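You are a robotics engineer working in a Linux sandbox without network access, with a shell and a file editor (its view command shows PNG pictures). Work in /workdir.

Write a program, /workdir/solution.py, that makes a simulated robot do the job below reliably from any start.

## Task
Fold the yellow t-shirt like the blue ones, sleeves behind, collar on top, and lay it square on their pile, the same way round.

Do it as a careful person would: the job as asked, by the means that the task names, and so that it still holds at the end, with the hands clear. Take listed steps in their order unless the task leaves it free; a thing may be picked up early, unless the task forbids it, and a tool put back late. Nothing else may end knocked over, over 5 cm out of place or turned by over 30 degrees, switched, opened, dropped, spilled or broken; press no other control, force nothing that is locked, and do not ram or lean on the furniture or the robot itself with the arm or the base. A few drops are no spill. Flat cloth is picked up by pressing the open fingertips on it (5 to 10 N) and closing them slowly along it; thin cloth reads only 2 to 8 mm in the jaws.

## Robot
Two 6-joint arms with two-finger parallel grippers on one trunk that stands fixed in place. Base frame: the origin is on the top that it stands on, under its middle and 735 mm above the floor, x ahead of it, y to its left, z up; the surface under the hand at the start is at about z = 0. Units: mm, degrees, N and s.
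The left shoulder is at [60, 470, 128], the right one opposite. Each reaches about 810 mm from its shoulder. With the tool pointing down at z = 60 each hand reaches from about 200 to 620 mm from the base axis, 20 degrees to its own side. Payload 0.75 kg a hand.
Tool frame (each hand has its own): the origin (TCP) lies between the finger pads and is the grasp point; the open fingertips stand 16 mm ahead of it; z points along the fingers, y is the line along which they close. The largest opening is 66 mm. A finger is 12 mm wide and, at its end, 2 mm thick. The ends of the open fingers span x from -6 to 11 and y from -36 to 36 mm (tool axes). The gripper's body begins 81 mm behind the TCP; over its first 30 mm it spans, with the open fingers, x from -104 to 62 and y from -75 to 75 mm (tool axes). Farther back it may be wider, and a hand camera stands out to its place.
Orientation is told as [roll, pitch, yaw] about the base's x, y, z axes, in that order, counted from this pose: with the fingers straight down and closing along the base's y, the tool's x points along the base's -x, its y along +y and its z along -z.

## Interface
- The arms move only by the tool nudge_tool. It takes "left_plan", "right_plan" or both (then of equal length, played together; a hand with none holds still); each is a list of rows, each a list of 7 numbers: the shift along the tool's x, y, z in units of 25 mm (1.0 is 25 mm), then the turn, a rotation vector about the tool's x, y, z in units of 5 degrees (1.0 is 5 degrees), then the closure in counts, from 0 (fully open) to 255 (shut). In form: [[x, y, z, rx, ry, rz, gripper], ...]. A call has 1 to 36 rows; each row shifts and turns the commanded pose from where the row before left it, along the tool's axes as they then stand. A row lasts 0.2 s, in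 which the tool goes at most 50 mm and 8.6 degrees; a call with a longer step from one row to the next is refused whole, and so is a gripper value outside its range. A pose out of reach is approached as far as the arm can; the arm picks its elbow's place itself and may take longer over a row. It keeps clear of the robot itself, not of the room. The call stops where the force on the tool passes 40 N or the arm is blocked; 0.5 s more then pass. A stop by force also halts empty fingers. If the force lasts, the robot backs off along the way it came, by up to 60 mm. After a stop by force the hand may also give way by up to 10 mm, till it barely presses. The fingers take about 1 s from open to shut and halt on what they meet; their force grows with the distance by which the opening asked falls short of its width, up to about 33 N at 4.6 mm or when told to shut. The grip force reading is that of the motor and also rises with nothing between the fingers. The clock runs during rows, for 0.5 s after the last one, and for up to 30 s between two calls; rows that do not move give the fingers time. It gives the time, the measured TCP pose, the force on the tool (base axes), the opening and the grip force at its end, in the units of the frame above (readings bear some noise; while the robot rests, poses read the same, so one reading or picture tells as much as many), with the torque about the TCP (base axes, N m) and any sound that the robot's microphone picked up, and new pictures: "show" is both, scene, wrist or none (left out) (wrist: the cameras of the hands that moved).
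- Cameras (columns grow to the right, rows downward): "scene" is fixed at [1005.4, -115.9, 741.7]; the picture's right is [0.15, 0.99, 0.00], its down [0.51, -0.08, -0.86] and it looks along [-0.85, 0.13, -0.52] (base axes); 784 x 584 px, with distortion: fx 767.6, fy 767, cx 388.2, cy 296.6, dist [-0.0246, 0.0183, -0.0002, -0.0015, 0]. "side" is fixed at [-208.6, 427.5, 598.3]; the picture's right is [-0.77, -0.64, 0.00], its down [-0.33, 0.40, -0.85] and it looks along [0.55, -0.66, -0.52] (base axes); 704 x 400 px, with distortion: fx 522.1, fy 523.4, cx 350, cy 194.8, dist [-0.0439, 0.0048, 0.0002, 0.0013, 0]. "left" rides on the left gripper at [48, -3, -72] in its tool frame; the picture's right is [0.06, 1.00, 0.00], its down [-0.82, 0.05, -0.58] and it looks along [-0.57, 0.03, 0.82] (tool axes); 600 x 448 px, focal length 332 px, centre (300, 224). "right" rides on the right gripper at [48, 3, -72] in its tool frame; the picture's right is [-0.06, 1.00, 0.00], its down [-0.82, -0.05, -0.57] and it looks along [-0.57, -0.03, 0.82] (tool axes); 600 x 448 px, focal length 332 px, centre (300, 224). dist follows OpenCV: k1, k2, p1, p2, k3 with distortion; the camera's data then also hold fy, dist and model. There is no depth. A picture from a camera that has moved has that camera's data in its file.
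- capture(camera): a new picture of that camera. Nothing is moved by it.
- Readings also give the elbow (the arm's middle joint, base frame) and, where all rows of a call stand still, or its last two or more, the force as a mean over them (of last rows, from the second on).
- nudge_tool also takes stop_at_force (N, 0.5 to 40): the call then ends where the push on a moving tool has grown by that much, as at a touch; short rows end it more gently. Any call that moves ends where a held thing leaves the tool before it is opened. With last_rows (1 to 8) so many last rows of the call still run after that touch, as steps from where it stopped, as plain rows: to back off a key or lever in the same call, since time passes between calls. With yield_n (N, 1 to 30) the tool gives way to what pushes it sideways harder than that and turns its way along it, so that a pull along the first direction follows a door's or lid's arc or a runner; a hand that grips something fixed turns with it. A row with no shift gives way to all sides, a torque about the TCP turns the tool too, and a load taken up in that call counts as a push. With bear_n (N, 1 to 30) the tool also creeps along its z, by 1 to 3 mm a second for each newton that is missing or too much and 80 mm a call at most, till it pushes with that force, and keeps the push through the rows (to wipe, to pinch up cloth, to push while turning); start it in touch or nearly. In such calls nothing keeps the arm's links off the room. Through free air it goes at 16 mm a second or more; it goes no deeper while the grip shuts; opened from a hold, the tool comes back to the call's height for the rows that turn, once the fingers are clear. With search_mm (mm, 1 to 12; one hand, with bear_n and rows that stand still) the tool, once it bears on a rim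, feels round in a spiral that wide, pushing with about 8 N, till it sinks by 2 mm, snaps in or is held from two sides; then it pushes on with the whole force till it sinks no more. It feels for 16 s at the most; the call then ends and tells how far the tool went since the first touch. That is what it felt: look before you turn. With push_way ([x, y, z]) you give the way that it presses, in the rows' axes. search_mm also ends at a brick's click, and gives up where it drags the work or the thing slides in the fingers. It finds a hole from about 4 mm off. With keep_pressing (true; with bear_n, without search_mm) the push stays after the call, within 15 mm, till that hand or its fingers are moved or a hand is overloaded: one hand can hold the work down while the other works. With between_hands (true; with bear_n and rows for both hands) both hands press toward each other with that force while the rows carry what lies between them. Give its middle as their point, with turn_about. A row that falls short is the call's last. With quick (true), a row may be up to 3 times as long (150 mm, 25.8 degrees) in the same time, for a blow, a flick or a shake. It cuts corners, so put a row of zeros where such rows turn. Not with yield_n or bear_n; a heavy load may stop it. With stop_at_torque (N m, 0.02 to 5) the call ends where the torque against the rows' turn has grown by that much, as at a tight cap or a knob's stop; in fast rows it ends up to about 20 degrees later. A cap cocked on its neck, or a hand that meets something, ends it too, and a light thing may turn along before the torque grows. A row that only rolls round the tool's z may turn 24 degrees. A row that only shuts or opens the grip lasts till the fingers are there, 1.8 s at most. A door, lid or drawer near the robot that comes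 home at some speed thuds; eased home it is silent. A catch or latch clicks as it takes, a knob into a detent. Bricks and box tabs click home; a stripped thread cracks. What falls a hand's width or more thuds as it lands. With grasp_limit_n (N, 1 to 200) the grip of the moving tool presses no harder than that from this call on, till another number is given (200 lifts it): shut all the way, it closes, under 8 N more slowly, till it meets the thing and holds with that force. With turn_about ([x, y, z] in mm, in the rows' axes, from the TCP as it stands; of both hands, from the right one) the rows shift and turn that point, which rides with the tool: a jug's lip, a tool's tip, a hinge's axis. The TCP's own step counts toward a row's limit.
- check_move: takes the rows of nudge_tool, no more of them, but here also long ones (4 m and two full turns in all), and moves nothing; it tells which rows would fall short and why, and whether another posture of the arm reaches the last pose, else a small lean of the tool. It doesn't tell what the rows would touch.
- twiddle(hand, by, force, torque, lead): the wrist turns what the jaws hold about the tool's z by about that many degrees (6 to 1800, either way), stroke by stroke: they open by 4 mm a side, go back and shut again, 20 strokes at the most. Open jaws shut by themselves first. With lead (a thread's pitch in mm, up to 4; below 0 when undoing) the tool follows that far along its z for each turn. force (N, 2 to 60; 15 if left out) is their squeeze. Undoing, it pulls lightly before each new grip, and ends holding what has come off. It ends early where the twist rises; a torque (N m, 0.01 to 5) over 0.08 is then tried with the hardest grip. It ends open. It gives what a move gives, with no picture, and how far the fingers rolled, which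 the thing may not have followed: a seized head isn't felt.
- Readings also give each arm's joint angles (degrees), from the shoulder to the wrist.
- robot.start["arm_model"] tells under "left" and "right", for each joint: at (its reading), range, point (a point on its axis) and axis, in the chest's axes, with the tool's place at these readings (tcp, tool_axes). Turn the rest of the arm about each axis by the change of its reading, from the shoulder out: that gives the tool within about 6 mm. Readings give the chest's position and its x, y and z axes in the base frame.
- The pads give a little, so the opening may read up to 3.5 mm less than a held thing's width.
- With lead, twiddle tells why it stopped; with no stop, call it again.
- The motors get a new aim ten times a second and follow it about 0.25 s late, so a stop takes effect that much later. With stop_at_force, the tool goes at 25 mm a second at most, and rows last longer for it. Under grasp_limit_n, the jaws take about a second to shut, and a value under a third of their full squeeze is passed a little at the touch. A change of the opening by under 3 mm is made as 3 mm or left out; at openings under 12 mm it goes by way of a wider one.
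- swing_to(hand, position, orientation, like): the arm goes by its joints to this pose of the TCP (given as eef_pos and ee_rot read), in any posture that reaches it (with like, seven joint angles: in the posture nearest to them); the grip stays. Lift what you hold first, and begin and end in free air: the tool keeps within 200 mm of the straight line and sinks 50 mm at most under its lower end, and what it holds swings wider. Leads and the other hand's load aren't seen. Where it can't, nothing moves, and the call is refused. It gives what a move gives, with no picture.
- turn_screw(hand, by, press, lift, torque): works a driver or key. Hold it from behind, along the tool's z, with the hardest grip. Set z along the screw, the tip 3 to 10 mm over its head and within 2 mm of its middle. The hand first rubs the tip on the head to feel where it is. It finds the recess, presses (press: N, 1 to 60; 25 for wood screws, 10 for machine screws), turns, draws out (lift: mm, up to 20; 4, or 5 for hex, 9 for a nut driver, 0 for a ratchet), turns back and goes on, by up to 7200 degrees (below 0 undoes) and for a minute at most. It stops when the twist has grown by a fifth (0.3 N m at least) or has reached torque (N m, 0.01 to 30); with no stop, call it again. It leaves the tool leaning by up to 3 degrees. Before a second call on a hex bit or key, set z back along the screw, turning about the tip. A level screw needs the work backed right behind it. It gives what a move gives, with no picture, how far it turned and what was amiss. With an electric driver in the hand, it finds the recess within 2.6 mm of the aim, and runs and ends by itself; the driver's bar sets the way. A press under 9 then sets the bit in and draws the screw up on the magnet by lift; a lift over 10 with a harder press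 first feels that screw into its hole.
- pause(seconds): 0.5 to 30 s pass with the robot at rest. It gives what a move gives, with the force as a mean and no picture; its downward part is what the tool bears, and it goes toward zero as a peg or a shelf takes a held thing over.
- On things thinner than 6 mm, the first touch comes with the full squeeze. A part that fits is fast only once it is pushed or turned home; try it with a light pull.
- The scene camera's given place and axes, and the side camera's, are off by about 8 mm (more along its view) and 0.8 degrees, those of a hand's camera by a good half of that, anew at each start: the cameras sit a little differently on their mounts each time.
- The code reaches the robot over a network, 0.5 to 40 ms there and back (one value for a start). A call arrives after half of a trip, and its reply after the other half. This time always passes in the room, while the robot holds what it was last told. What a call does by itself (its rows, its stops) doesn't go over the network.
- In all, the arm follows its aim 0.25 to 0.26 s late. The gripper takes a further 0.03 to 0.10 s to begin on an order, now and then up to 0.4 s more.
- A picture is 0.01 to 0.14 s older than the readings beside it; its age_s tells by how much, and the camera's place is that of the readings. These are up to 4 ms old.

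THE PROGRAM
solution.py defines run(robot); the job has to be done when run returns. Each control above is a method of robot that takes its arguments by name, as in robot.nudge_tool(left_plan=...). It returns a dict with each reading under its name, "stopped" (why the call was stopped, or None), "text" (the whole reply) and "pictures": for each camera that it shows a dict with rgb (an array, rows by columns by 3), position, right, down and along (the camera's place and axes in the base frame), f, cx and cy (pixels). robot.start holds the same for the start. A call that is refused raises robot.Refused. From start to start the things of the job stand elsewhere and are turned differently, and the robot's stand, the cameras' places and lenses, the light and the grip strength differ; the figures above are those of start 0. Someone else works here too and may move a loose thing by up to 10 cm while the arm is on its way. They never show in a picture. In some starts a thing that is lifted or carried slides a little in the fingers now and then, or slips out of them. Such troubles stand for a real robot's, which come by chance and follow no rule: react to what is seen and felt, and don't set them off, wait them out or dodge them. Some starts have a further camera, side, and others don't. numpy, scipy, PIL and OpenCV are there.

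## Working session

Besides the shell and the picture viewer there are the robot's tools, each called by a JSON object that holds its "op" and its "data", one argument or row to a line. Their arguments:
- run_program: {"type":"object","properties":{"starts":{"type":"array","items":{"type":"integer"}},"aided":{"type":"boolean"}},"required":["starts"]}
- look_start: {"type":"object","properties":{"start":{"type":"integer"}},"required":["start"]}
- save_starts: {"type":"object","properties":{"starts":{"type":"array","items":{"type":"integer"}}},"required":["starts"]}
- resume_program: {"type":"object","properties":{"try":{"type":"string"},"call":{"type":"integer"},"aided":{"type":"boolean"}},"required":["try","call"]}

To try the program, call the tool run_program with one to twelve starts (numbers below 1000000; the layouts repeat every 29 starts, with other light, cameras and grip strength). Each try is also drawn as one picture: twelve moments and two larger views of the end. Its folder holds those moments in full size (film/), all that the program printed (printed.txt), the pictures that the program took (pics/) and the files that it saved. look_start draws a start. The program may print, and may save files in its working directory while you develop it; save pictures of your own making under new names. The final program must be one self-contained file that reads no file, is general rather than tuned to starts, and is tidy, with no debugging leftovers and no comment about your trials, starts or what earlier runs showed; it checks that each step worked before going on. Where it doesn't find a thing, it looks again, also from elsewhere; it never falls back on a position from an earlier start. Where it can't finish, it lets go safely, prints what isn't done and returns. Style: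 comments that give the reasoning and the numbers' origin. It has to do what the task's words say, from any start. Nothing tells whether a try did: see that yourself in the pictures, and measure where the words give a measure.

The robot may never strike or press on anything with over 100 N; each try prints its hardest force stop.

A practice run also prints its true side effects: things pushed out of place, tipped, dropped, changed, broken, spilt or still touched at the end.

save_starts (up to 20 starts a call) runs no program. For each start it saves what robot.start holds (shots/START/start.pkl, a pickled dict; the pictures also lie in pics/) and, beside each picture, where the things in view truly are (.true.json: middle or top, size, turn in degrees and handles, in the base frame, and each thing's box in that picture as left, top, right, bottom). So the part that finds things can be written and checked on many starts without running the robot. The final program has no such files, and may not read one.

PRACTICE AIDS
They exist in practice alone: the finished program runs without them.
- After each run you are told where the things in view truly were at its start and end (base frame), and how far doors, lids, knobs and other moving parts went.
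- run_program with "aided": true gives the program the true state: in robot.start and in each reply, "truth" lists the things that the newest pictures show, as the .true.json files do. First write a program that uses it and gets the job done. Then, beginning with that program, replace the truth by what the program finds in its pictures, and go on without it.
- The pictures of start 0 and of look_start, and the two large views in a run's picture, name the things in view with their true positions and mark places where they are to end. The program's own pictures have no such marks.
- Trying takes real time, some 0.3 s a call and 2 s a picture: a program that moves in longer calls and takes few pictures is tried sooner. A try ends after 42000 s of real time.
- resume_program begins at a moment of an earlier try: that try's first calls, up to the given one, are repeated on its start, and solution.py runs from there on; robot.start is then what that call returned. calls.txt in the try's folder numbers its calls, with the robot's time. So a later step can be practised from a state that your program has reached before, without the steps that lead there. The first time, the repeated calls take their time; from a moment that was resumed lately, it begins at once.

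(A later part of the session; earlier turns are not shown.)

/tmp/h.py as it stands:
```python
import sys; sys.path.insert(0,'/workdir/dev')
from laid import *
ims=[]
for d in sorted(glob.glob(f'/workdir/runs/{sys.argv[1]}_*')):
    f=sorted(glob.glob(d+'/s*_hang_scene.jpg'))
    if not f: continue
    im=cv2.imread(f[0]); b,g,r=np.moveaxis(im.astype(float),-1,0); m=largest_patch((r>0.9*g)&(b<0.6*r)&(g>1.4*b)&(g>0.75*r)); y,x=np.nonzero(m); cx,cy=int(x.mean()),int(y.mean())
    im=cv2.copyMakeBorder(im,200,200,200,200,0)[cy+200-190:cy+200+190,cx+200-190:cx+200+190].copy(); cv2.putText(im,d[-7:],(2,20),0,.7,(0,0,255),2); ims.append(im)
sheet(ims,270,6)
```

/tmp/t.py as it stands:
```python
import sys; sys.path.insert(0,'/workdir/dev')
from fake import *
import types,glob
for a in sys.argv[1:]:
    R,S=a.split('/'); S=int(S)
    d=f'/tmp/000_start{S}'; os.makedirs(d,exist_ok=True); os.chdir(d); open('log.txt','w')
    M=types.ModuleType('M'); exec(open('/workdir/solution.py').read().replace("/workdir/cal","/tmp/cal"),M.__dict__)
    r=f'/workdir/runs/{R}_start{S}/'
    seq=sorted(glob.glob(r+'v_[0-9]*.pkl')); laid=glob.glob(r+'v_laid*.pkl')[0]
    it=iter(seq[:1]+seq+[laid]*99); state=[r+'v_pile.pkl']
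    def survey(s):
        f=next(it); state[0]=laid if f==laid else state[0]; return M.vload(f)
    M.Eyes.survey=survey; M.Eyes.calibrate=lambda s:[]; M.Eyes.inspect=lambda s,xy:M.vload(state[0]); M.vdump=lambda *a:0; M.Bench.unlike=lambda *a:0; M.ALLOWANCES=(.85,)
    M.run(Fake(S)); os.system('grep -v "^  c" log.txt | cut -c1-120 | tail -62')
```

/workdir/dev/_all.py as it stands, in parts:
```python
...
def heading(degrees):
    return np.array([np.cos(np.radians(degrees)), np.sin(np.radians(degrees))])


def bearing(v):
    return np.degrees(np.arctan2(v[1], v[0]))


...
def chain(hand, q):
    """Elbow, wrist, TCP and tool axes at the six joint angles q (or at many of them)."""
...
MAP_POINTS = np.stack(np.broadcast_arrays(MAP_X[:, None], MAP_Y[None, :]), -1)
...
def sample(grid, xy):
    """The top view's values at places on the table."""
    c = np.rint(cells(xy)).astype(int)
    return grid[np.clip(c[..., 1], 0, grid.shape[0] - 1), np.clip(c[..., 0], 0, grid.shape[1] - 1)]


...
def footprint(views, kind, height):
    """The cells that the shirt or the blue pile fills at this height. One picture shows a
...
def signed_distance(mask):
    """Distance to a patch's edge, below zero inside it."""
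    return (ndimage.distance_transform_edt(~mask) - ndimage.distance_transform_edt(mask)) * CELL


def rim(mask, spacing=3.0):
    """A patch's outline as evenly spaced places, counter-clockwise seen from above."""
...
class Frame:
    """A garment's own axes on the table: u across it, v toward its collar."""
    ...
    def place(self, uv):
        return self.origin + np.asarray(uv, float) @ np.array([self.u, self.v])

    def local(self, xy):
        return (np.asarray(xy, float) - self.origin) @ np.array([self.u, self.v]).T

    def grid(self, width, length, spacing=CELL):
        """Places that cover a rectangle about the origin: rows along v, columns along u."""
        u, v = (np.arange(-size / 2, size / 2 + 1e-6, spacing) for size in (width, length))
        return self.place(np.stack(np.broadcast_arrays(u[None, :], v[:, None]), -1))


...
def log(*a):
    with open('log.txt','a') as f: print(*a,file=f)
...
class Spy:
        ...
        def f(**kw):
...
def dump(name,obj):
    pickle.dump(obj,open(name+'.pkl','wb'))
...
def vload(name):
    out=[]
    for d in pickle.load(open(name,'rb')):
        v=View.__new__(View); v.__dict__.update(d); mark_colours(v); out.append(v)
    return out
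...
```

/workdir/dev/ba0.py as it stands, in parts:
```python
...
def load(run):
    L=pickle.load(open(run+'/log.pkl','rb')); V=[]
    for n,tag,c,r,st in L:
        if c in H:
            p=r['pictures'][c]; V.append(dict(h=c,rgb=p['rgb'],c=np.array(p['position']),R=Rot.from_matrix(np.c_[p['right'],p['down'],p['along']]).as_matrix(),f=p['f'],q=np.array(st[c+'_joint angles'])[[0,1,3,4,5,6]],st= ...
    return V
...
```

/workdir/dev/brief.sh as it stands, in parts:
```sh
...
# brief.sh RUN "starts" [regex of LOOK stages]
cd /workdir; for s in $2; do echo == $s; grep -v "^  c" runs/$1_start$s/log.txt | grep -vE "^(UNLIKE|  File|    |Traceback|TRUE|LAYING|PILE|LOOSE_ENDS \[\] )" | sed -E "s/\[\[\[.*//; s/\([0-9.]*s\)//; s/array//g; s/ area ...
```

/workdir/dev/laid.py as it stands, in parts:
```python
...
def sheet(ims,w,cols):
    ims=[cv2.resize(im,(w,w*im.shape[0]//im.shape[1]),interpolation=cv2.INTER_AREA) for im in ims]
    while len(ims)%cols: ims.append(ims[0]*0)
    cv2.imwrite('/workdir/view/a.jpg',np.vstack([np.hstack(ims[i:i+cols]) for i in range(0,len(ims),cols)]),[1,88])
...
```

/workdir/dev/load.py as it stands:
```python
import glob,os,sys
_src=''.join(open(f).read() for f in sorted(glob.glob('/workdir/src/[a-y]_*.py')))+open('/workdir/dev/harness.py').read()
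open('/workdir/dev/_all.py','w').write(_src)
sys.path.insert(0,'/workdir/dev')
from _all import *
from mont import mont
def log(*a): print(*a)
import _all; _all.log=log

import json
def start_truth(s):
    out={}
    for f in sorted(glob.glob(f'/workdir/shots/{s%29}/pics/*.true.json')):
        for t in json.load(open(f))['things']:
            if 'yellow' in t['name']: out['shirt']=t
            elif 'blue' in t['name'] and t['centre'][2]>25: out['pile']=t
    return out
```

View /workdir/view/b.jpg

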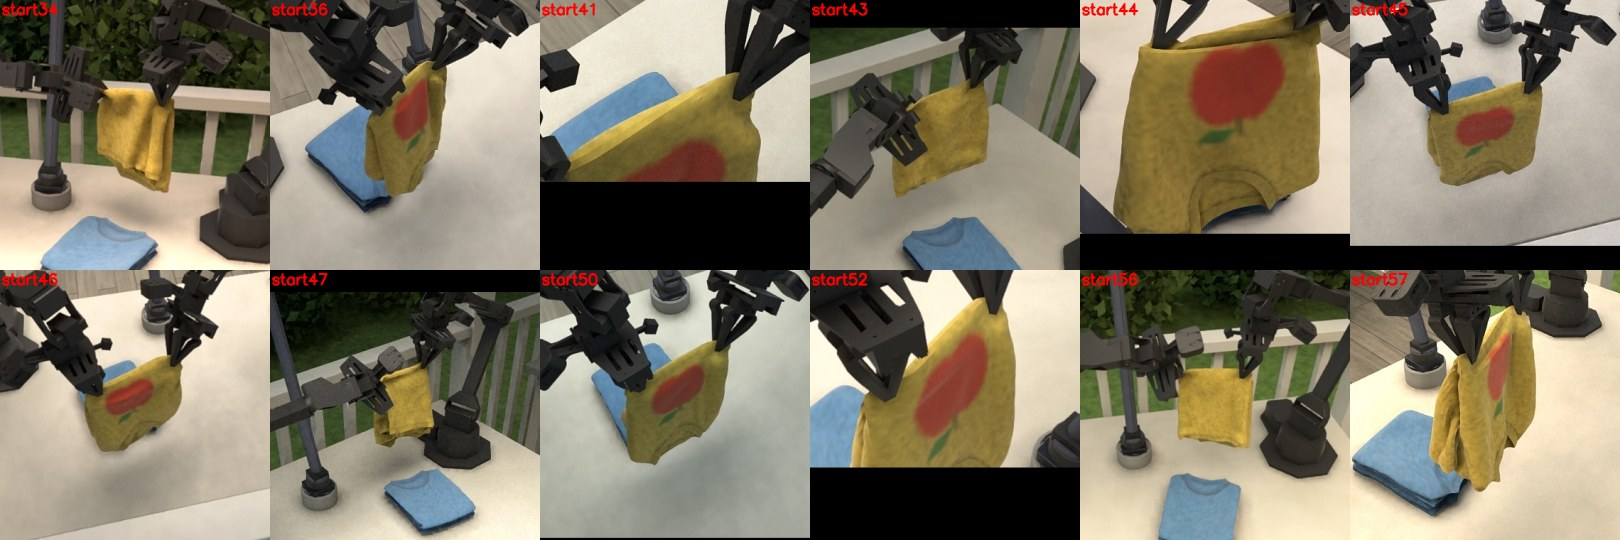

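View /workdir/view/a.jpg

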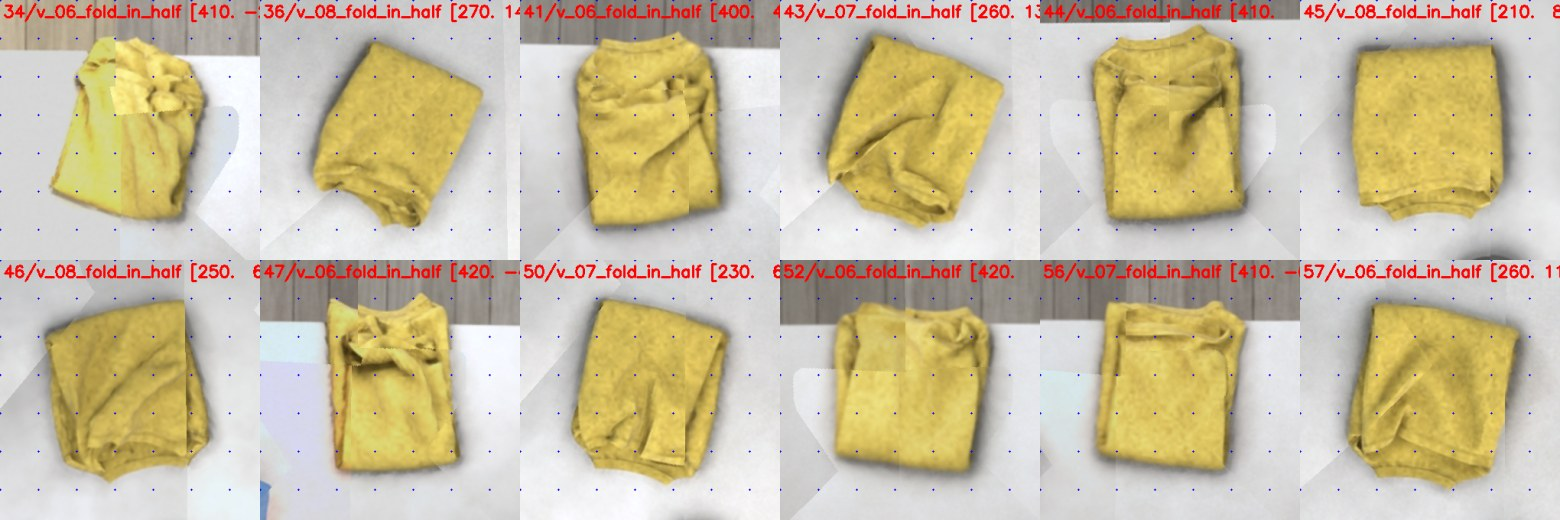

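```bash
cd /workdir && cat /tmp/l2.py; cp /tmp/l2.py /tmp/h.py /tmp/t.py dev/; python3 /tmp/l2.py 320 5 024 34:5 41:5 43:6 44:5 45:7 46:7 47:5 50:6 57:5 56:6; for s in 43 46 57 45; do grep -B14 -m1 'LOOK.*fold_in_half' runs/024_start$s/log.txt | grep -E 'PINCH|  c' | cut -c1-190 | sed -n '5,12p'; echo; done
```

```text
import sys; sys.path.insert(0,'/workdir/dev')
from laid import *
# top views with the pinches that followed
ims=[]
for a in sys.argv[4:]:
    s,ns=a.split(':'); d=f'runs/{sys.argv[3]}_start{s}'; L=open(d+'/log.txt').read()
    for n in map(int,ns.split(',')):
        vs=vload(glob.glob(f'{d}/v_{n:02d}_*')[0]); c=MAP_POINTS[footprint(vs,'shirt',4.)].mean(0); F=Frame(c,(1,0)); im=render(vs[:1]+vs[:1]*0+vs[1:],F,4.,600)
        part=L.split(f'LOOK {n} ')[1].split('LOOK ')[0]
        for h,x,y in re.findall(r"'(left|right)': array\(\[\s*(-?[\d.]+),\s*(-?[\d.]+)",part):
            u,v=F.local((float(x),float(y))); cv2.circle(im,(int(300+u),int(300-v)),10,(255,0,0) if h=='left' else (0,0,255),3)
        w=re.search(r'PULL_TAUT (\d+)',part); cv2.putText(im,f'{s}:{n} -> {w and w[1]}',(4,28),0,1,(0,0,255),2); ims.append(im)
sheet(ims,int(sys.argv[1]),int(sys.argv[2]))
  c167 t=288.6 (+2.3 sim, 64 real) 1 {'bear_n': 7.0} l:[581, 64, 14] F[-13, 8, 10] w2.2 r:[531, -34, 11] F[1, 2, 11] w1.9 
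PINCH l w2.2 tip[586.  58.   0.] tilt[46. -0.] el46 r w1.9 tip[545. -22.  14.] tilt[-35.  -0.] el57
  c168 t=293.9 (+5.3 sim, 122 real) 24  l:[199, 213, 35] F[2, 0, 4] w2.2 r:[176, 86, 20] F[0, -13, 4] w1.9 
  c169 t=294.6 (+0.7 sim, 16 real) 1  l:[196, 215, 33] F[5, -6, -1] w2.2 r:[158, 94, 26] F[0, -13, 1] w1.9 
  c170 t=295.4 (+0.8 sim, 17 real) 1  l:[195, 216, 34] F[0, -1, -6] w2.2 r:[162, 96, 27] F[1, 10, 1] w1.9 
  c171 t=296.7 (+1.3 sim, 28 real) 1  l:[196, 217, 34] F[-2, 3, 0] w22.2 r:[162, 96, 27] F[0, 5, 1] w21.9 
  c172 t=298.6 (+1.9 sim, 33 real) 7  l:[185, 220, 135] F[1, 0, -7] w22.2 r:[156, 92, 108] F[1, 1, -6] w21.9 
  c173 t=306.5 (+7.9 sim, 6 real) 36  l:[240, 162, 418] F[-2, 6, -9] w65.5 r:[249, -164, 416] F[1, 7, 8] w65.5 

  c187 t=323.5 (+5.6 sim, 182 real) 1 {'bear_n': 7.0} l:[547, 145, 17] F[-10, 5, 11] w3.1 r:[542, 76, 13] F[2, 0, 7] w1.2 
PINCH r w1.2 tip[547.  87.   3.] tilt[46.  1.] el24 l w3.1 tip[554. 141.   6.] tilt[35. -0.] el83
  c188 t=328.8 (+5.3 sim, 137 real) 24  l:[158, 104, 35] F[1, -1, 5] w3.0 r:[162, 11, 33] F[0, 2, 4] w1.0 
  c189 t=329.6 (+0.8 sim, 18 real) 1  l:[154, 103, 34] F[2, -5, 2] w3.0 r:[164, 10, 32] F[0, 0, -1] w1.0 
  c190 t=330.5 (+0.9 sim, 22 real) 1  l:[152, 103, 34] F[2, -5, -2] w3.0 r:[165, 9, 32] F[2, 10, -4] w1.0 
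  c191 t=332.3 (+1.8 sim, 38 real) 1  l:[152, 102, 34] F[0, -1, 1] w22.0 r:[165, 8, 31] F[-1, -2, -1] w22.0 
  c192 t=334.2 (+1.9 sim, 23 real) 7  l:[142, 105, 136] F[-1, 8, -2] w22.0 r:[154, 4, 131] F[-1, 0, -6] w22.0 
  c193 t=342.1 (+7.9 sim, 6 real) 36  l:[243, 143, 402] F[0, 0, -5] w65.5 r:[246, -151, 408] F[0, 1, -6] w66.0 

  c149 t=258.6 (+1.0 sim, 28 real) 2 {'bear_n': 7.0} l:[595, 147, 27] F[2, -1, 9] w34.2 r:[560, 19, 22] F[10, 5, 13] w33.6 
  c150 t=260.5 (+1.9 sim, 66 real) 1 {'bear_n': 7.0} l:[594, 144, 25] F[-13, 5, 10] w1.3 r:[550, 28, 20] F[12, 10, 12] w1.7 
PINCH r w1.7 tip[551.  47.  17.] tilt[-45.  -6.] el43 l w1.3 tip[591. 147.   8.] tilt[25. -8.] el54
  c151 t=265.8 (+5.3 sim, 124 real) 23  l:[168, 175, 34] F[-1, 0, 3] w1.1 r:[170, 33, 19] F[0, -5, 7] w1.7 
  c152 t=266.5 (+0.7 sim, 25 real) 1  l:[166, 179, 32] F[3, -8, -2] w1.1 r:[164, 41, 21] F[0, -10, 2] w1.7 
  c153 t=267.2 (+0.7 sim, 23 real) 1  l:[164, 177, 36] F[2, -6, -5] w1.1 r:[165, 42, 23] F[-1, -6, 0] w1.7 
  c154 t=268.8 (+1.6 sim, 40 real) 1  l:[164, 177, 36] F[2, -7, -4] w22.0 r:[165, 41, 22] F[-1, -5, -1] w21.7 
  c155 t=270.9 (+2.1 sim, 34 real) 8  l:[149, 179, 131] F[1, -1, -5] w22.0 r:[157, 48, 126] F[4, 13, 0] w21.9 

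  c181 t=315.2 (+3.5 sim, 86 real) 1 {'bear_n': 7.0} l:[533, 198, 26] F[4, -3, 10] w1.9 r:[545, 67, 19] F[-12, -10, 9] w1.9 
PINCH r w1.9 tip[545.  76.   1.] tilt[47.  0.] el35 l w1.9 tip[527. 195.  14.] tilt[-15.   0.] el74
  c182 t=320.6 (+5.4 sim, 113 real) 24  l:[110, 160, 26] F[-1, -1, 4] w1.5 r:[133, -1, 36] F[0, 2, 5] w1.5 
  c183 t=321.3 (+0.7 sim, 21 real) 1  l:[109, 155, 24] F[2, 7, 1] w1.5 r:[135, 0, 35] F[2, 4, 0] w1.5 
  c184 t=322.0 (+0.7 sim, 24 real) 1  l:[108, 152, 27] F[2, 4, -3] w1.5 r:[134, 0, 35] F[0, 8, -5] w1.5 
  c185 t=323.6 (+1.6 sim, 42 real) 1  l:[108, 152, 26] F[0, 0, -1] w21.7 r:[134, 0, 35] F[1, 3, -6] w21.7 
  c186 t=325.6 (+2.0 sim, 35 real) 6  l:[96, 148, 123] F[0, -2, -4] w21.7 r:[127, -4, 140] F[1, 5, -3] w21.7 
  c187 t=333.5 (+7.9 sim, 7 real) 36  l:[236, 143, 392] F[0, -1, -5] w66.1 r:[238, -141, 407] F[0, 1, -5] w66.1 
```

View /workdir/view/a.jpg

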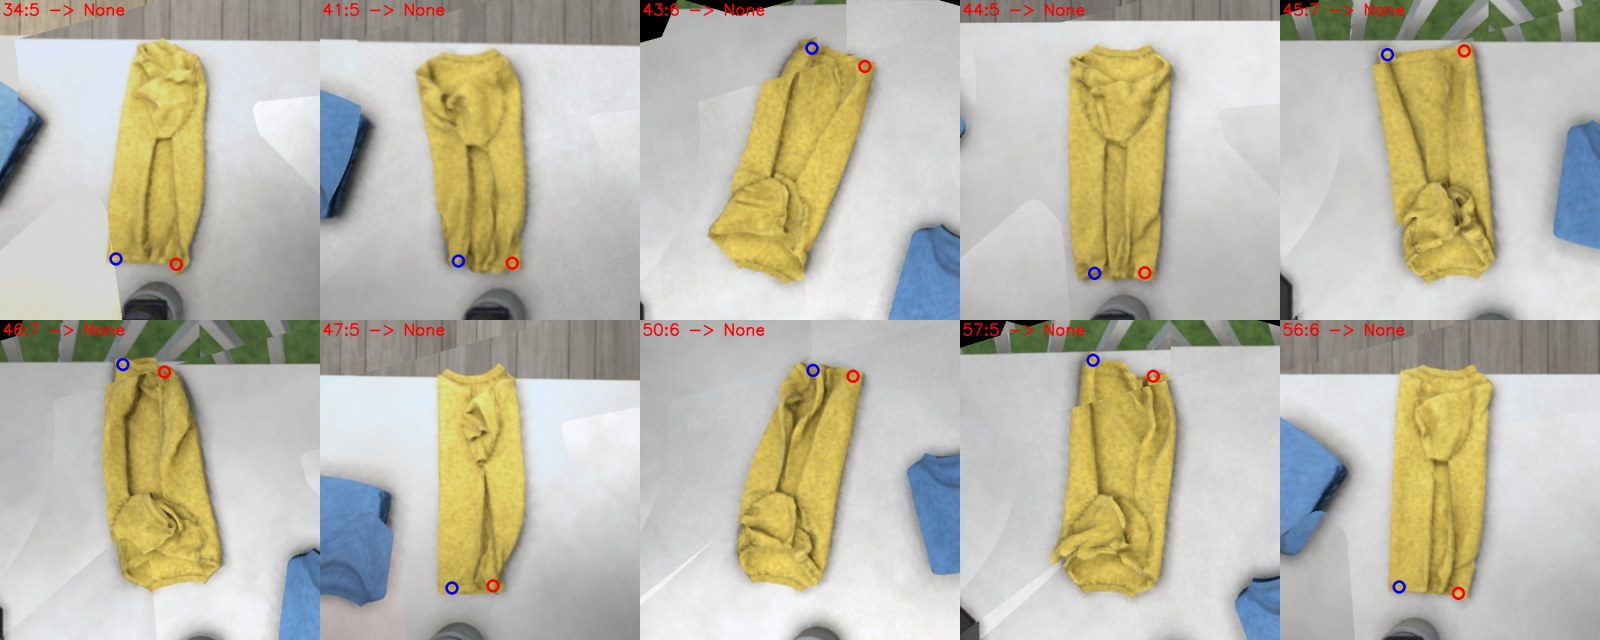

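```bash
cd /workdir && python3 /tmp/l2.py 265 6 024 43:4,5,6 46:4,5,6 50:4,5,6 57:3,4,5 47:3,4,5 56:4,5,6; for s in 43 46 50 57 47 56; do python3 dev/b.py 024 $s | cut -c1-170; done
```

```text
== 43 | 1o^ m108 tips w412 | 2o^ m30 hem w296 | 3o m8 | 4S 219x428 | 5S 168x430 | 6S 163x429 | 7H 174x209 push | 8P^ [208x216 size1.87 edge1.15 out0.88 smooth1.04] [218x2
== 46 | 1o^ m103 tips !empty | 2o^ m106 tips w402 | 3o^ m37 hem w297 | 4o m6 | 5S 212x431 | 6S 177x431 | 7S 164x405 | 8H 186x204 push push | 9P^ [203x205 size1.34 out0.82
== 50 | 1o^ m109 tips w429 | 2o^ m33 hem w302 | 3o m7 | 4S 218x417 | 5S 166x419 | 6S 157x412 | 7H 174x210 push | 8P^ [188x219 ] | 9B^ push [187x220 ] min56
== 57 | 1o^ m106 tips w417 | 2o^ m32 hem w306 | 3o m6 | 4S 230x422 | 5S 180x412 | 6H 189x218 push | 7P^ [206x225 size1.40 edge1.00] [213x222 size1.64 edge0.83] [222x214 c
== 47 | 1o^ m108 tips w433 | 2o^ m36 hem w310 | 3o m3 | 4S 222x420 | 5S 146x409 | 6H 154x211 | 7P^ [172x218 out0.86] [197x214 size1.61 edge1.03 out1.06 sq0.85 smooth1.02]
== 56 | 1o^ m108 tips w433 | 2o^ m30 hem w286 | 3o m7 hem w305 | 4o m4 | 5S 233x419 | 6S 163x420 | 7H 169x202 push | 8P^ [185x218 ] | 9B^ push push [183x222 ] min63
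```

View /workdir/view/a.jpg

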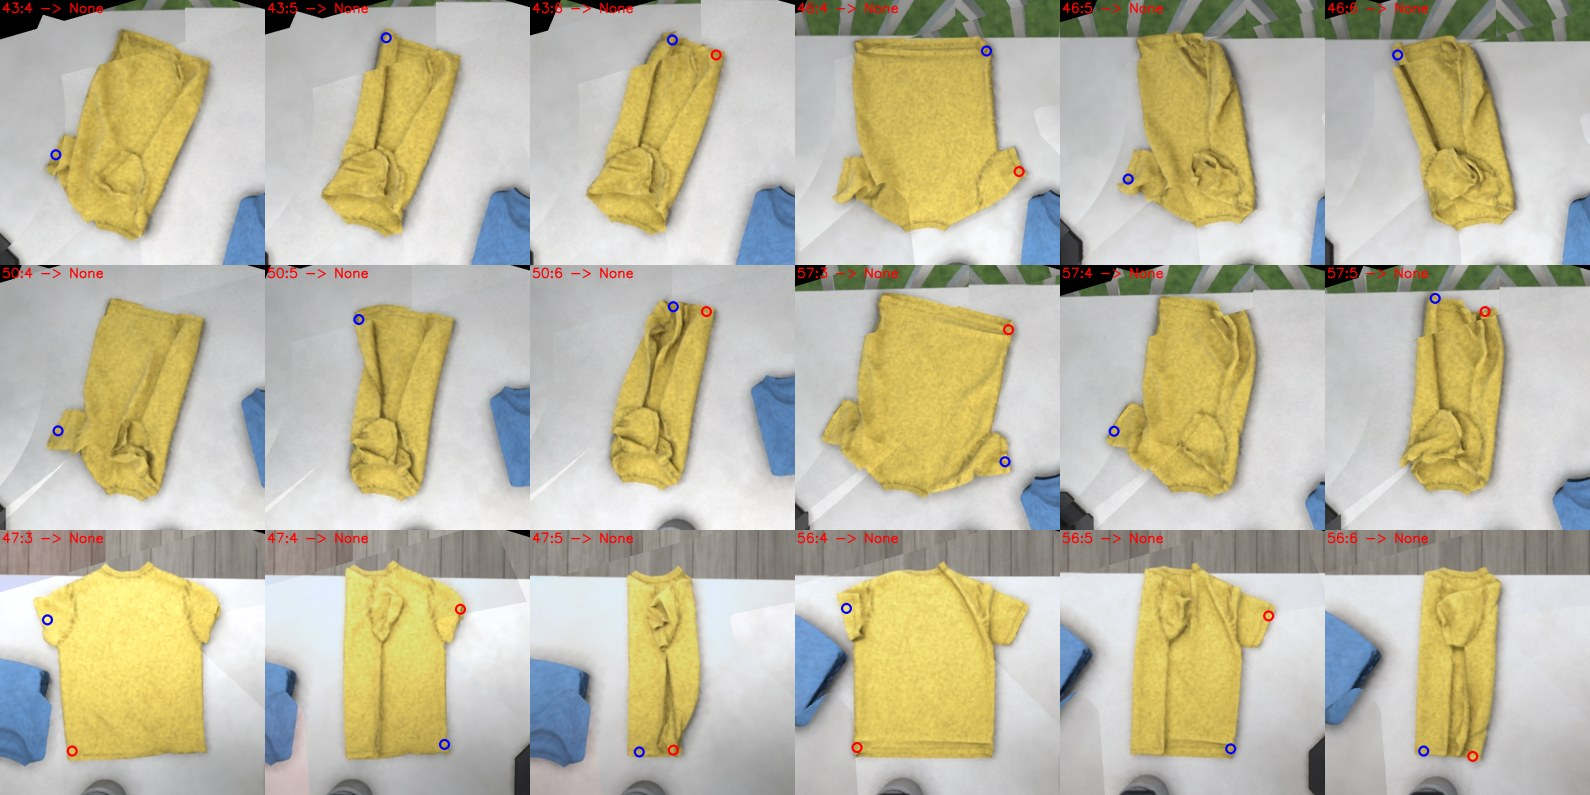

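```bash
cd /workdir && cat > dev/chain.py <<'E'
import sys; sys.path.insert(0,'/workdir/dev')
from laid import *
out=[]
for d in sorted(glob.glob('/workdir/runs/02[2-9]_*')+glob.glob('/workdir/runs/03*')):
    L=open(d+'/log.txt').read(); parts=L.split('\nLOOK ')
    for a,b in zip(parts[1:],parts[2:]):
        h=re.findall(r'HOLD (\w+)',a); m=re.search(r'HANG_AND_LAY \[\s*(-?[\d.]+)\s+(-?[\d.]+)\] (-?\d+)',a); w=re.search(r'PULL_TAUT (\d+)',a)
        if not m or not w or (h and h[-1]!='tips') or (not h and int(w[1])<340): continue
        n=int(b.split()[0]); f=glob.glob(f'{d}/v_{n:02d}_*')
        if not f: continue
        F=Frame((float(m[1]),float(m[2])),heading(float(m[3]))); mask=footprint(vload(f[0]),'shirt',4.)
        t=re.search(r'\[\[\[.*',b.split('\n')[0]); neck=F.local(np.ravel(eval(t[0])[1])[:2]) if t else np.zeros(2)
        out.append((d[-11:].split('/')[-1].replace('_start','/')+f':{n}',int(w[1]),F.origin,F.v,np.packbits(mask),neck))
pickle.dump(out,open('/tmp/chain.pkl','wb')); print(len(out))
E
python3 dev/chain.py; cat > /tmp/c2.py <<'E'
import sys; sys.path.insert(0,'/workdir/dev')
from laid import *
ims=[]
for name,w,o,v,m,neck in pickle.load(open('/tmp/chain.pkl','rb')):
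    if not name.startswith('024') : continue
    mask=np.unpackbits(m)[:MAP_POINTS[...,0].size].reshape(MAP_POINTS.shape[:2])>0; F=Frame(o,v)
    G=Frame(F.place((0,200)),v); im=np.repeat(sample(mask,G.grid(600,560,4.0))[...,None]*np.uint8(200),3,2).copy()
    cv2.circle(im,(int(75+neck[0]/4),int(20+neck[1]/4)),4,(0,0,255),-1); cv2.putText(im,f'{name[4:]} w{w}',(2,136),0,.45,(0,255,255),1); ims.append(im)
print(len(ims)); sheet(ims[:140],114,14)
E
python3 /tmp/c2.py
```

```text
150
150
```

View /workdir/view/a.jpg

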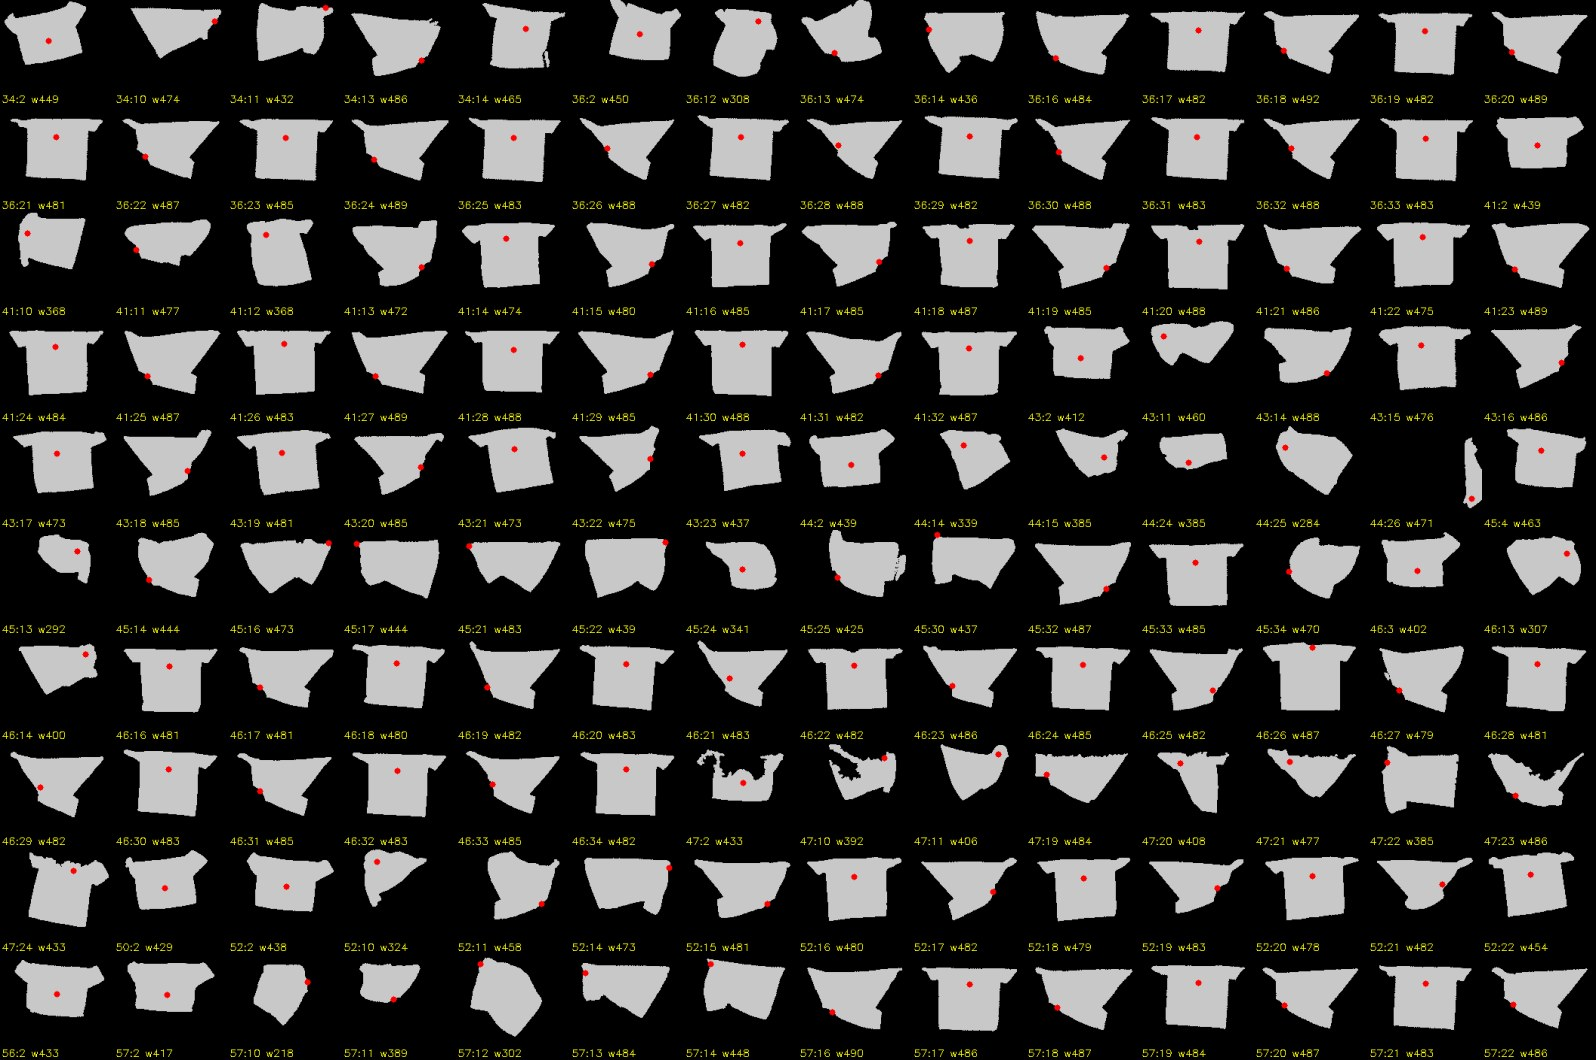

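```bash
cd /workdir && cat > /tmp/c3.py <<'E'
import sys; sys.path.insert(0,'/workdir/dev')
from laid import *
good=[];bad=[]
for name,w,o,v,m,neck in pickle.load(open('/tmp/chain.pkl','rb')):
    mask=np.unpackbits(m)[:MAP_POINTS[...,0].size].reshape(MAP_POINTS.shape[:2])>0; F=Frame(o,v); out=F.local(rim(mask))
    a,b=[out[np.argmax(out@x)] for x in((-1,1.2),(1,1.2))]
    dev=np.abs(sample(signed_distance(mask),F.place(np.linspace(a,b,20)))).max()
    f=(np.linalg.norm(b-a),abs(bearing(b-a)),abs(a[0]+b[0])/2,dev); ok=230<f[0]<350 and f[1]<20 and f[2]<70 and dev<30
    label=abs(neck[0])<60 and w>380
    (good if label else bad).append(f)
    if ok!=label: print(name,w,label,np.round(f),neck.round())
print(len(good),np.min(good,0),np.max(good,0))
vs=vload(glob.glob('runs/024_start47/v_02*')[0]); ims=[v.rgb[...,::-1].copy() for v in vs]
for v in vs:
    im=v.rgb[...,::-1].copy(); im[v.shirt]=(0,0,255); im[v.blue]=(255,0,0); ims.append(im)
sheet(ims,400,4)
E
python3 /tmp/c3.py
```

```text
024/34:11 432 False [304.   7.  13.  27.] [219. -37.]
024/34:14 465 False [308.   3.  34.  18.] [68. 74.]
024/36:2 450 False [310.   5.  63.  20.] [ 69. 101.]
024/36:16 484 False [302.  20.  34.  26.] [-141.  230.]
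024/41:12 368 False [278.   4.   0.  22.] [-98.  40.]
024/43:14 488 False [276.  11.  24.  28.] [ 85. 215.]
024/44:24 385 True [305.   4.   4.  43.] [-42. 125.]
024/45:14 444 False [234.  15.  18.  11.] [-113.  184.]
024/46:21 483 True [205.  23.  11.  16.] [-58. 147.]
024/47:10 392 False [236.   9.  63.  27.] [156.   5.]
024/47:24 433 False [302.   9.   4.  10.] [88. 42.]
024/52:11 458 False [232.  15.  14.  17.] [153. 216.]
024/52:15 481 False [309.  18.  33.  28.] [140. 217.]
024/57:11 389 True [202.   1.  92.  32.] [-25. 163.]
61 [202.    0.3   0.1   2.8] [321.5  23.   92.2  42.8]
```

View /workdir/view/a.jpg

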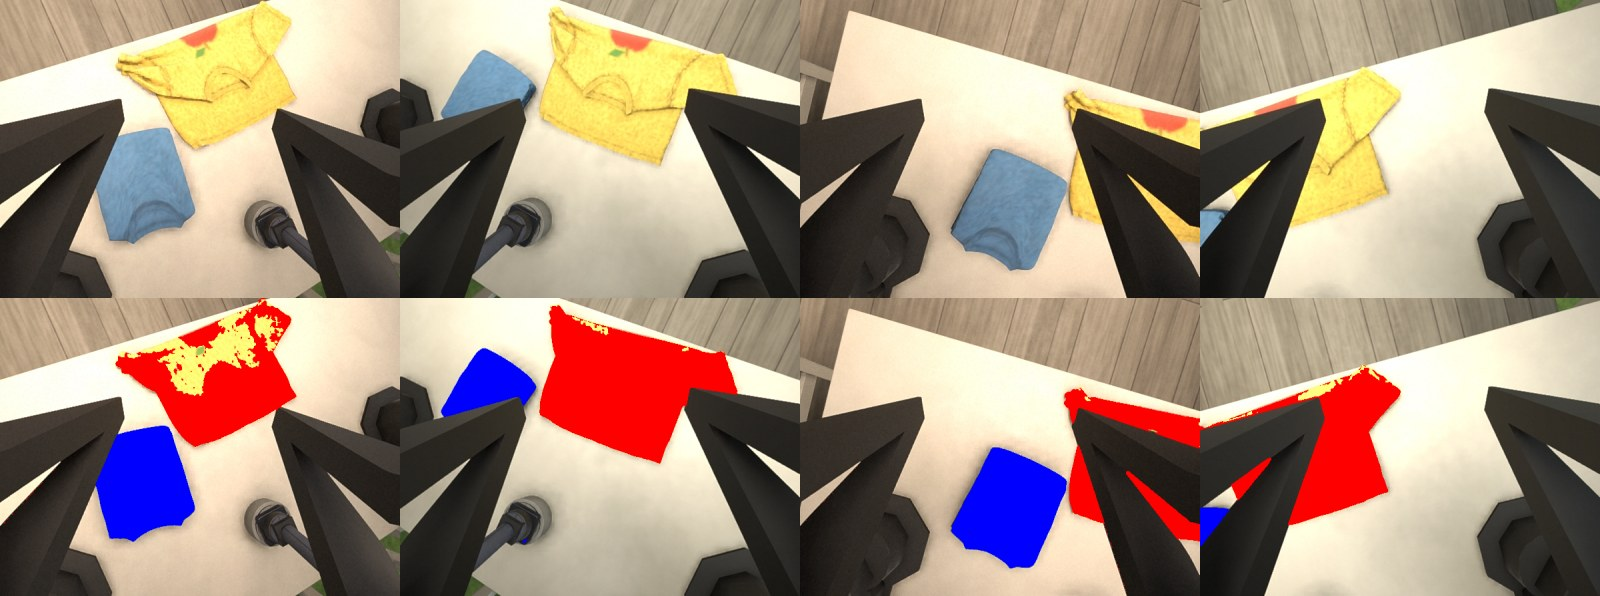

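```bash
cd /workdir && for s in 44 45 47; do python3 dev/b.py 024 $s | cut -c1-900; done; grep -E 'PUSHING|FOUND|^PILE|TURNING|passed its limit' runs/024_start44/log.txt | cut -c1-230 | head -36
```

```text
== 44 | 1o^ m110 tips w439 | 2o^ m34 hem w307 | 3o m5 | 4S 231x430 | 5S 162x424 | 6H 179x231 push push push | 7P^ [202x229 col1.00 size1.34 edge0.91 sq0.84 smooth0.90] [214x225 col1.17 size1.82 edge1.49] !not of pile's size | 8o^ m77 !empty | 9o^ m80 FETCH | 10o m104 push STOP !hand could not follow  | 11o m103 push STOP !hand could not follow  | 12o m103 push STOP !hand could not follow  | 13o m103 tips w339 | 14o m51 tips w385 | 15o^ m54 tips STOP !empty | 16o^ m54 tips STOP !empty | 17o^ m54 tips1223 tips STOP !empty | 18o^ m54 tips202 STOP !empty | 19o^ m54 FETCH | 20o^ m67 tips !empty | 21o^ m68 tips STOP !empty | 22o^ m68 tips !empty | 23o^ m70 tips w385 | 24o^ m67 tips w284 | 25o m28 tips w471 slip | 26o m76 tips32584 tips32548 FETCH | 27o m84 tips STOP !empty | 28o m82 tips STOP !empty | 29o m82 tips !empty | 30o m83 tips !empty | 31o m81 FETCH !could not be laid flat | 32B push 
== 45 | 1o^ m101 push | 2o^ m101 tips2102 FETCH | 3o^ m65 tips w463 | 4o^ m34 hem w296 | 5o m6 | 6S 227x421 | 7S 170x426 | 8H 184x212 push | 9P^ [193x219 size1.32 edge0.84 out1.11 smooth1.17] [201x218 size1.27] [210x214 size2.00 edge1.26 out1.01] !not of pile's size | 10o^ m84 FETCH | 11o^ m113 push | 12o^ m113 tips w292 | 13o m75 tips w444 | 14o m32 hem w235 | 15o^ m25 tips w473 | 16o^ m32 tips w444 | 17o^ m18 hem w324 | 18o m19 hem w308 | 19o m18 hem w322 | 20o m21 tips w483 | 21o m34 tips w439 | 22o m15 tips !empty | 23o m16 tips w341 | 24o m53 tips w425 | 25o m25 hem w205 | 26o m15 side w320 | 27o^ m46 hem !empty | 28o^ m50 hem w240 | 29o m39 tips w437 | 30o m32 hem w387 | 31o m35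 tips w487 | 32o m27 tips w485 | 33o m34 tips w470 !could not be laid flat | 34B push push push push push push push !pile not back in its p min247
== 47 | 1o^ m108 tips w433 | 2o^ m36 hem w310 | 3o m3 | 4S 222x420 | 5S 146x409 | 6H 154x211 | 7P^ [172x218 out0.86] [197x214 size1.61 edge1.03 out1.06 sq0.85 smooth1.02] [207x207 size1.81 edge1.09 out1.00] !not of pile's size | 8o^ m81 FETCH | 9o^ m92 tips w392 | 10o m52 tips w406 | 11o m52 hem w448 | 12o m34 hem w224 | 13o^ m37 tips !has been moved | 14o^ m19 side w231 | 15o m47 hem w254 | 16o m12 side w312 | 17o m41 hem w316 | 18o m30 tips w484 | 19o m35 tips w408 | 20o m51 tips w477 | 21o m50 tips w385 | 22o^ m24 tips w486 | 23o m46 tips w433 | 24o^ m36 hem w311 | 25o^ m7 side w301 | 26o m46 hem w301 | 27o m6 | 28S 229x414 | 29S 150x419 !out of reach | 30H 153x413 !out of reach | 31H 155x412 !out of reach | 32H 154x412 !hem could not be picke min232
PILE [395. 418.] -150 188.20655344251315 223.440173042587 34.0 [[-162.0, -598.0], [560.0, 696.0]]
PUSHING_PLAN ['left'] cost 5 to [256. 277.] -118 (0.8s)
FOUND [257. 288.] -128 TRUE [([258, 284, 31], -129), ([251, 285, 10], -130)]
PUSHING_PLAN ['left'] cost 1 to [110. 153.] -147 (0.9s)
FOUND [118. 158.] -135 TRUE [([117, 156, 31], -136), ([111, 160, 10], -138)]
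TURNING_PLAN 3164 (2.3s)
PUSHING_PLAN ['left'] cost 36 to [199. 100.] -116 (0.6s)
FOUND [197. 107.] -113 TRUE [([199, 103, 31], -114), ([202, 100, 10], -115)]
TURNING_PLAN 180 (1.9s)
FOUND [197. 107.] -113 TRUE [([199, 103, 31], -114), ([202, 100, 10], -115)]
TURNING_PLAN 180 (1.7s)
TURNING_PLAN 278 (1.8s)
PUSHING_PLAN ['right'] cost 99 to [292. 335.] -116 (0.9s)
  c295 t=556.3 (+1.0 sim, 1 real) 26  r:[126, -29, 22] F[1, 8, 0] w65.8 ['stopped in row 3 (right hand): the force on the tool passed its limit at 41 N (the readings are from after the stop); the commanded pose is now the me']
FOUND [177. 101.] -116 TRUE []
PUSHING_PLAN ['right'] cost 96 to [292. 336.] -116 (0.9s)
  c313 t=585.5 (+0.9 sim, 1 real) 26  r:[125, -34, 23] F[0, 6, 2] w66.0 ['stopped in row 2 (right hand): the force on the tool passed its limit at 43 N (the readings are from after the stop); the commanded pose is now the me']
FOUND [177. 101.] -116 TRUE []
PUSHING_PLAN ['right'] cost 96 to [291. 335.] -116 (0.9s)
  c330 t=613.8 (+1.0 sim, 1 real) 26  r:[123, -33, 23] F[2, 9, 2] w66.0 ['stopped in row 3 (right hand): the force on the tool passed its limit at 42 N (the readings are from after the stop); the commanded pose is now the me']
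FOUND [177. 101.] -116 TRUE []
  c409 t=778.3 (+0.9 sim, 11 real) 7  l:[364, -200, 26] F[-10, 18, 2] w25.3 r:[259, -457, 17] F[2, -1, 4] w23.2 ['stopped in row 2 (right hand): the force on the tool passed its limit at 46 N (the readings are from after the stop)
  c427 t=813.1 (+0.9 sim, 10 real) 7  l:[364, -208, 28] F[-10, 19, 1] w24.8 r:[253, -454, 16] F[0, 0, 0] w19.1 ['stopped in row 3 (right hand): the force on the tool passed its limit at 45 N (the readings are from after the stop);
  c443 t=837.5 (+1.7 sim, 21 real) 1  l:[108, -149, 22] F[0, 6, 1] w24.4 r:[244, -456, 18] F[-3, -1, 1] w9.3 ['stopped in row 1 (right hand): the force on the tool passed its limit at 52 N (the readings are from after the stop); t
  c461 t=872.9 (+1.0 sim, 18 real) 8  l:[364, -212, 28] F[-9, 21, 2] w24.6 r:[240, -454, 15] F[-1, 2, 8] w23.2 ['stopped in row 3 (right hand): the force on the tool passed its limit at 40 N (the readings are from after the stop);
  c516 t=972.1 (+1.0 sim, 17 real) 6  l:[240, -160, 26] F[-4, 16, 2] w24.9 r:[335, -435, 18] F[4, 1, 0] w19.1 ['stopped in row 3 (right hand): the force on the tool passed its limit at 40 N (the readings are from after the stop); 
  c644 t=1225.5 (+1.8 sim, 20 real) 1  l:[332, -171, 21] F[-1, 1, 2] w25.1 r:[339, -478, 17] F[0, 1, -1] w18.1 ['stopped in row 1 (right hand): the force on the tool passed its limit at 48 N (the readings are from after the stop);
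  c663 t=1255.9 (+1.7 sim, 24 real) 1  l:[341, -162, 19] F[0, 0, 2] w24.9 r:[338, -474, 17] F[-4, 1, 2] w10.0 ['stopped in row 1 (right hand): the force on the tool passed its limit at 50 N (the readings are from after the stop); 
PUSHING_PLAN ['right'] cost 128 to [289. 303.] -122 (0.8s)
  c735 t=1385.9 (+1.1 sim, 1 real) 27  r:[113, -24, 22] F[1, 8, 2] w65.5 ['stopped in row 3 (right hand): the force on the tool passed its limit at 40 N (the readings are from after the stop); the commanded pose is now the me']
FOUND [177. 101.] -117 TRUE []
PUSHING_PLAN ['right'] cost 101 to [267. 280.] -117 (0.9s)
FOUND [274. 293.] -116 TRUE [([274, 290, 31], -117), ([282, 283, 10], -117)]
PUSHING_PLAN ['left'] cost 14 to [389. 422.] -148 (1.0s)
FOUND [384. 443.] -135 TRUE [([383, 440, 31], -136), ([388, 431, 10], -136)]
PUSHING_PLAN ['left'] cost 1 to [367. 461.] -141 (0.7s)
```

```bash
cd /workdir && grep -B5 -m1 'c295 ' runs/024_start44/log.txt | cut -c1-130;  grep -B6 -m1 'c409 ' runs/024_start44/log.txt | cut -c1-170; grep -A1 -m1 'c409 ' runs/024_start44/log.txt | tail -1; grep -A200 'LOOK 34' runs/024_start45/log.txt | grep -E 'PUSHING|FOUND' | cut -c1-70 | paste - - ; grep -E '^PILE' runs/024_*/log.txt | sed 's/.*start//' | awk '{$5="";$6="";print}' | cut -c1-120; python3 /tmp/l2.py 200 8 024 45:14,15,17,18,19,20,22,25 44:15,21,27 47:11,12,14,16,29
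```

```text
PUSHING_PLAN ['right'] cost 99 to [292. 335.] -116 (0.9s)
  c291 t=551.9 (+6.4 sim, 5 real) 20  l:[344, 397, 341] F[7, -3, 6] w65.7 r:[121, -45, 137] F[0, 1, 4] w66.0 
  c292 t=553.9 (+2.0 sim, 2 real) 7  r:[125, -39, 22] F[-2, -14, 11] w66.0 
  c293 t=554.6 (+0.7 sim, 1 real) 1  r:[126, -38, 22] F[-2, -19, 17] w66.0 
  c294 t=555.3 (+0.7 sim, 1 real) 1  r:[126, -38, 22] F[-2, -19, 20] w66.0 
  c295 t=556.3 (+1.0 sim, 1 real) 26  r:[126, -29, 22] F[1, 8, 0] w65.8 ['stopped in row 3 (right hand): the force on the tool pas
  c403 t=763.2 (+0.7 sim, 11 real) 1  l:[364, -183, 21] F[-8, 13, 1] w39.6 r:[264, -462, 26] F[-2, -1, 1] w40.0 
  c404 t=764.0 (+0.8 sim, 9 real) 1  l:[364, -182, 23] F[-7, 12, 1] w39.8 r:[262, -461, 25] F[-4, -1, -1] w40.0 
  c405 t=764.8 (+0.8 sim, 11 real) 1  l:[364, -186, 24] F[2, -4, 2] w39.8 r:[265, -460, 18] F[-2, 0, 3] w40.0 
  c406 t=765.7 (+0.9 sim, 16 real) 2 {'bear_n': 7.0} l:[366, -190, 21] F[-10, 19, 4] w39.8 r:[266, -460, 16] F[-6, 0, 14] w38.9 
  c407 t=771.2 (+5.5 sim, 89 real) 1 {'bear_n': 7.0} l:[365, -202, 21] F[-9, 15, 8] w3.4 r:[269, -462, 16] F[-1, -1, 11] w0.0 
  c408 t=777.4 (+6.2 sim, 79 real) 1  l:[365, -203, 24] F[5, -8, 1] w25.3 r:[260, -458, 17] F[-16, 4, 33] w19.6 
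  c409 t=778.3 (+0.9 sim, 11 real) 7  l:[364, -200, 26] F[-10, 18, 2] w25.3 r:[259, -457, 17] F[2, -1, 4] w23.2 ['stopped in row 2 (right hand): the force on the tool pas
PINCH l w25.3 tip[ 366. -207.   15.] tilt[-46.   0.] el25 r w23.2 tip[ 263. -463.    4.] tilt[-7. -1.] el145
PUSHING_PLAN ['right'] cost 1 to [ 259. -295.] 9 (0.7s)	FOUND [ 246. -297.] 8 TRUE [([257, -297, 31], 7), ([257, -293, 10], 4)
PUSHING_PLAN ['right'] cost 11 to [ 271. -294.] 5 (0.6s)	FOUND [ 264. -295.] 7 TRUE [([274, -295, 31], 7), ([272, -291, 10], 4)
PUSHING_PLAN ['right'] cost 1 to [ 249. -297.] 7 (0.5s)	FOUND [ 241. -298.] 10 TRUE [([252, -298, 31], 9), ([250, -294, 10], 7
PUSHING_PLAN ['right'] cost 16 to [ 290. -292.] 4 (0.6s)	FOUND [ 279. -291.] 9 TRUE [([292, -292, 31], 8), ([292, -289, 10], 5)
PUSHING_PLAN ['right'] cost 1 to [ 254. -294.] 6 (0.6s)	FOUND [ 248. -295.] 6 TRUE [([259, -296, 31], 5), ([267, -292, 10], 3)
PUSHING_PLAN ['right'] cost 6 to [ 273. -293.] 3 (0.6s)	FOUND [ 262. -294.] 6 TRUE [([274, -294, 31], 5), ([274, -292, 10], 3)
PUSHING_PLAN ['right'] cost 1 to [ 247. -296.] 6 (0.6s)	FOUND [ 236. -298.] 8 TRUE [([247, -298, 31], 7), ([246, -295, 10], 6)
34/log.txt:PILE [323. 329.] 148   31.0 [[-196.0, -552.0], [516.0, 710.0]]
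36/log.txt:PILE [ 157. -198.]   219.76221887921128 37.0 [[-60.0, -694.0], [656.0, 698.0]]
41/log.txt:PILE [309. 339.] 159   34.0 [[-208.0, -554.0], [514.0, 684.0]]
43/log.txt:PILE [ 122. -184.]   222.13335763121555 37.0 [[-56.0, -696.0], [670.0, 700.0]]
44/log.txt:PILE [395. 418.] -150   34.0 [[-162.0, -598.0], [560.0, 696.0]]
45/log.txt:PILE [ 158. -192.]   221.5650655805254 37.0 [[-164.0, -594.0], [554.0, 690.0]]
46/log.txt:PILE [ 85. -238.]   224.2533258424832 37.0 [[-164.0, -598.0], [556.0, 692.0]]
47/log.txt:PILE [213. 217.] 171   37.0 [[-206.0, -688.0], [514.0, 644.0]]
50/log.txt:PILE [ 265. -273.]   220.42013861658302 37.0 [[-58.0, -692.0], [658.0, 694.0]]
52/log.txt:PILE [325. 368.] -147   31.0 [[-206.0, -552.0], [510.0, 706.0]]
56/log.txt:PILE [292. 239.] 144   34.0 [[-210.0, -700.0], [504.0, 644.0]]
57/log.txt:PILE [ 85. -231.]   222.1664783022108 37.0 [[-106.0, -650.0], [614.0, 678.0]]
```

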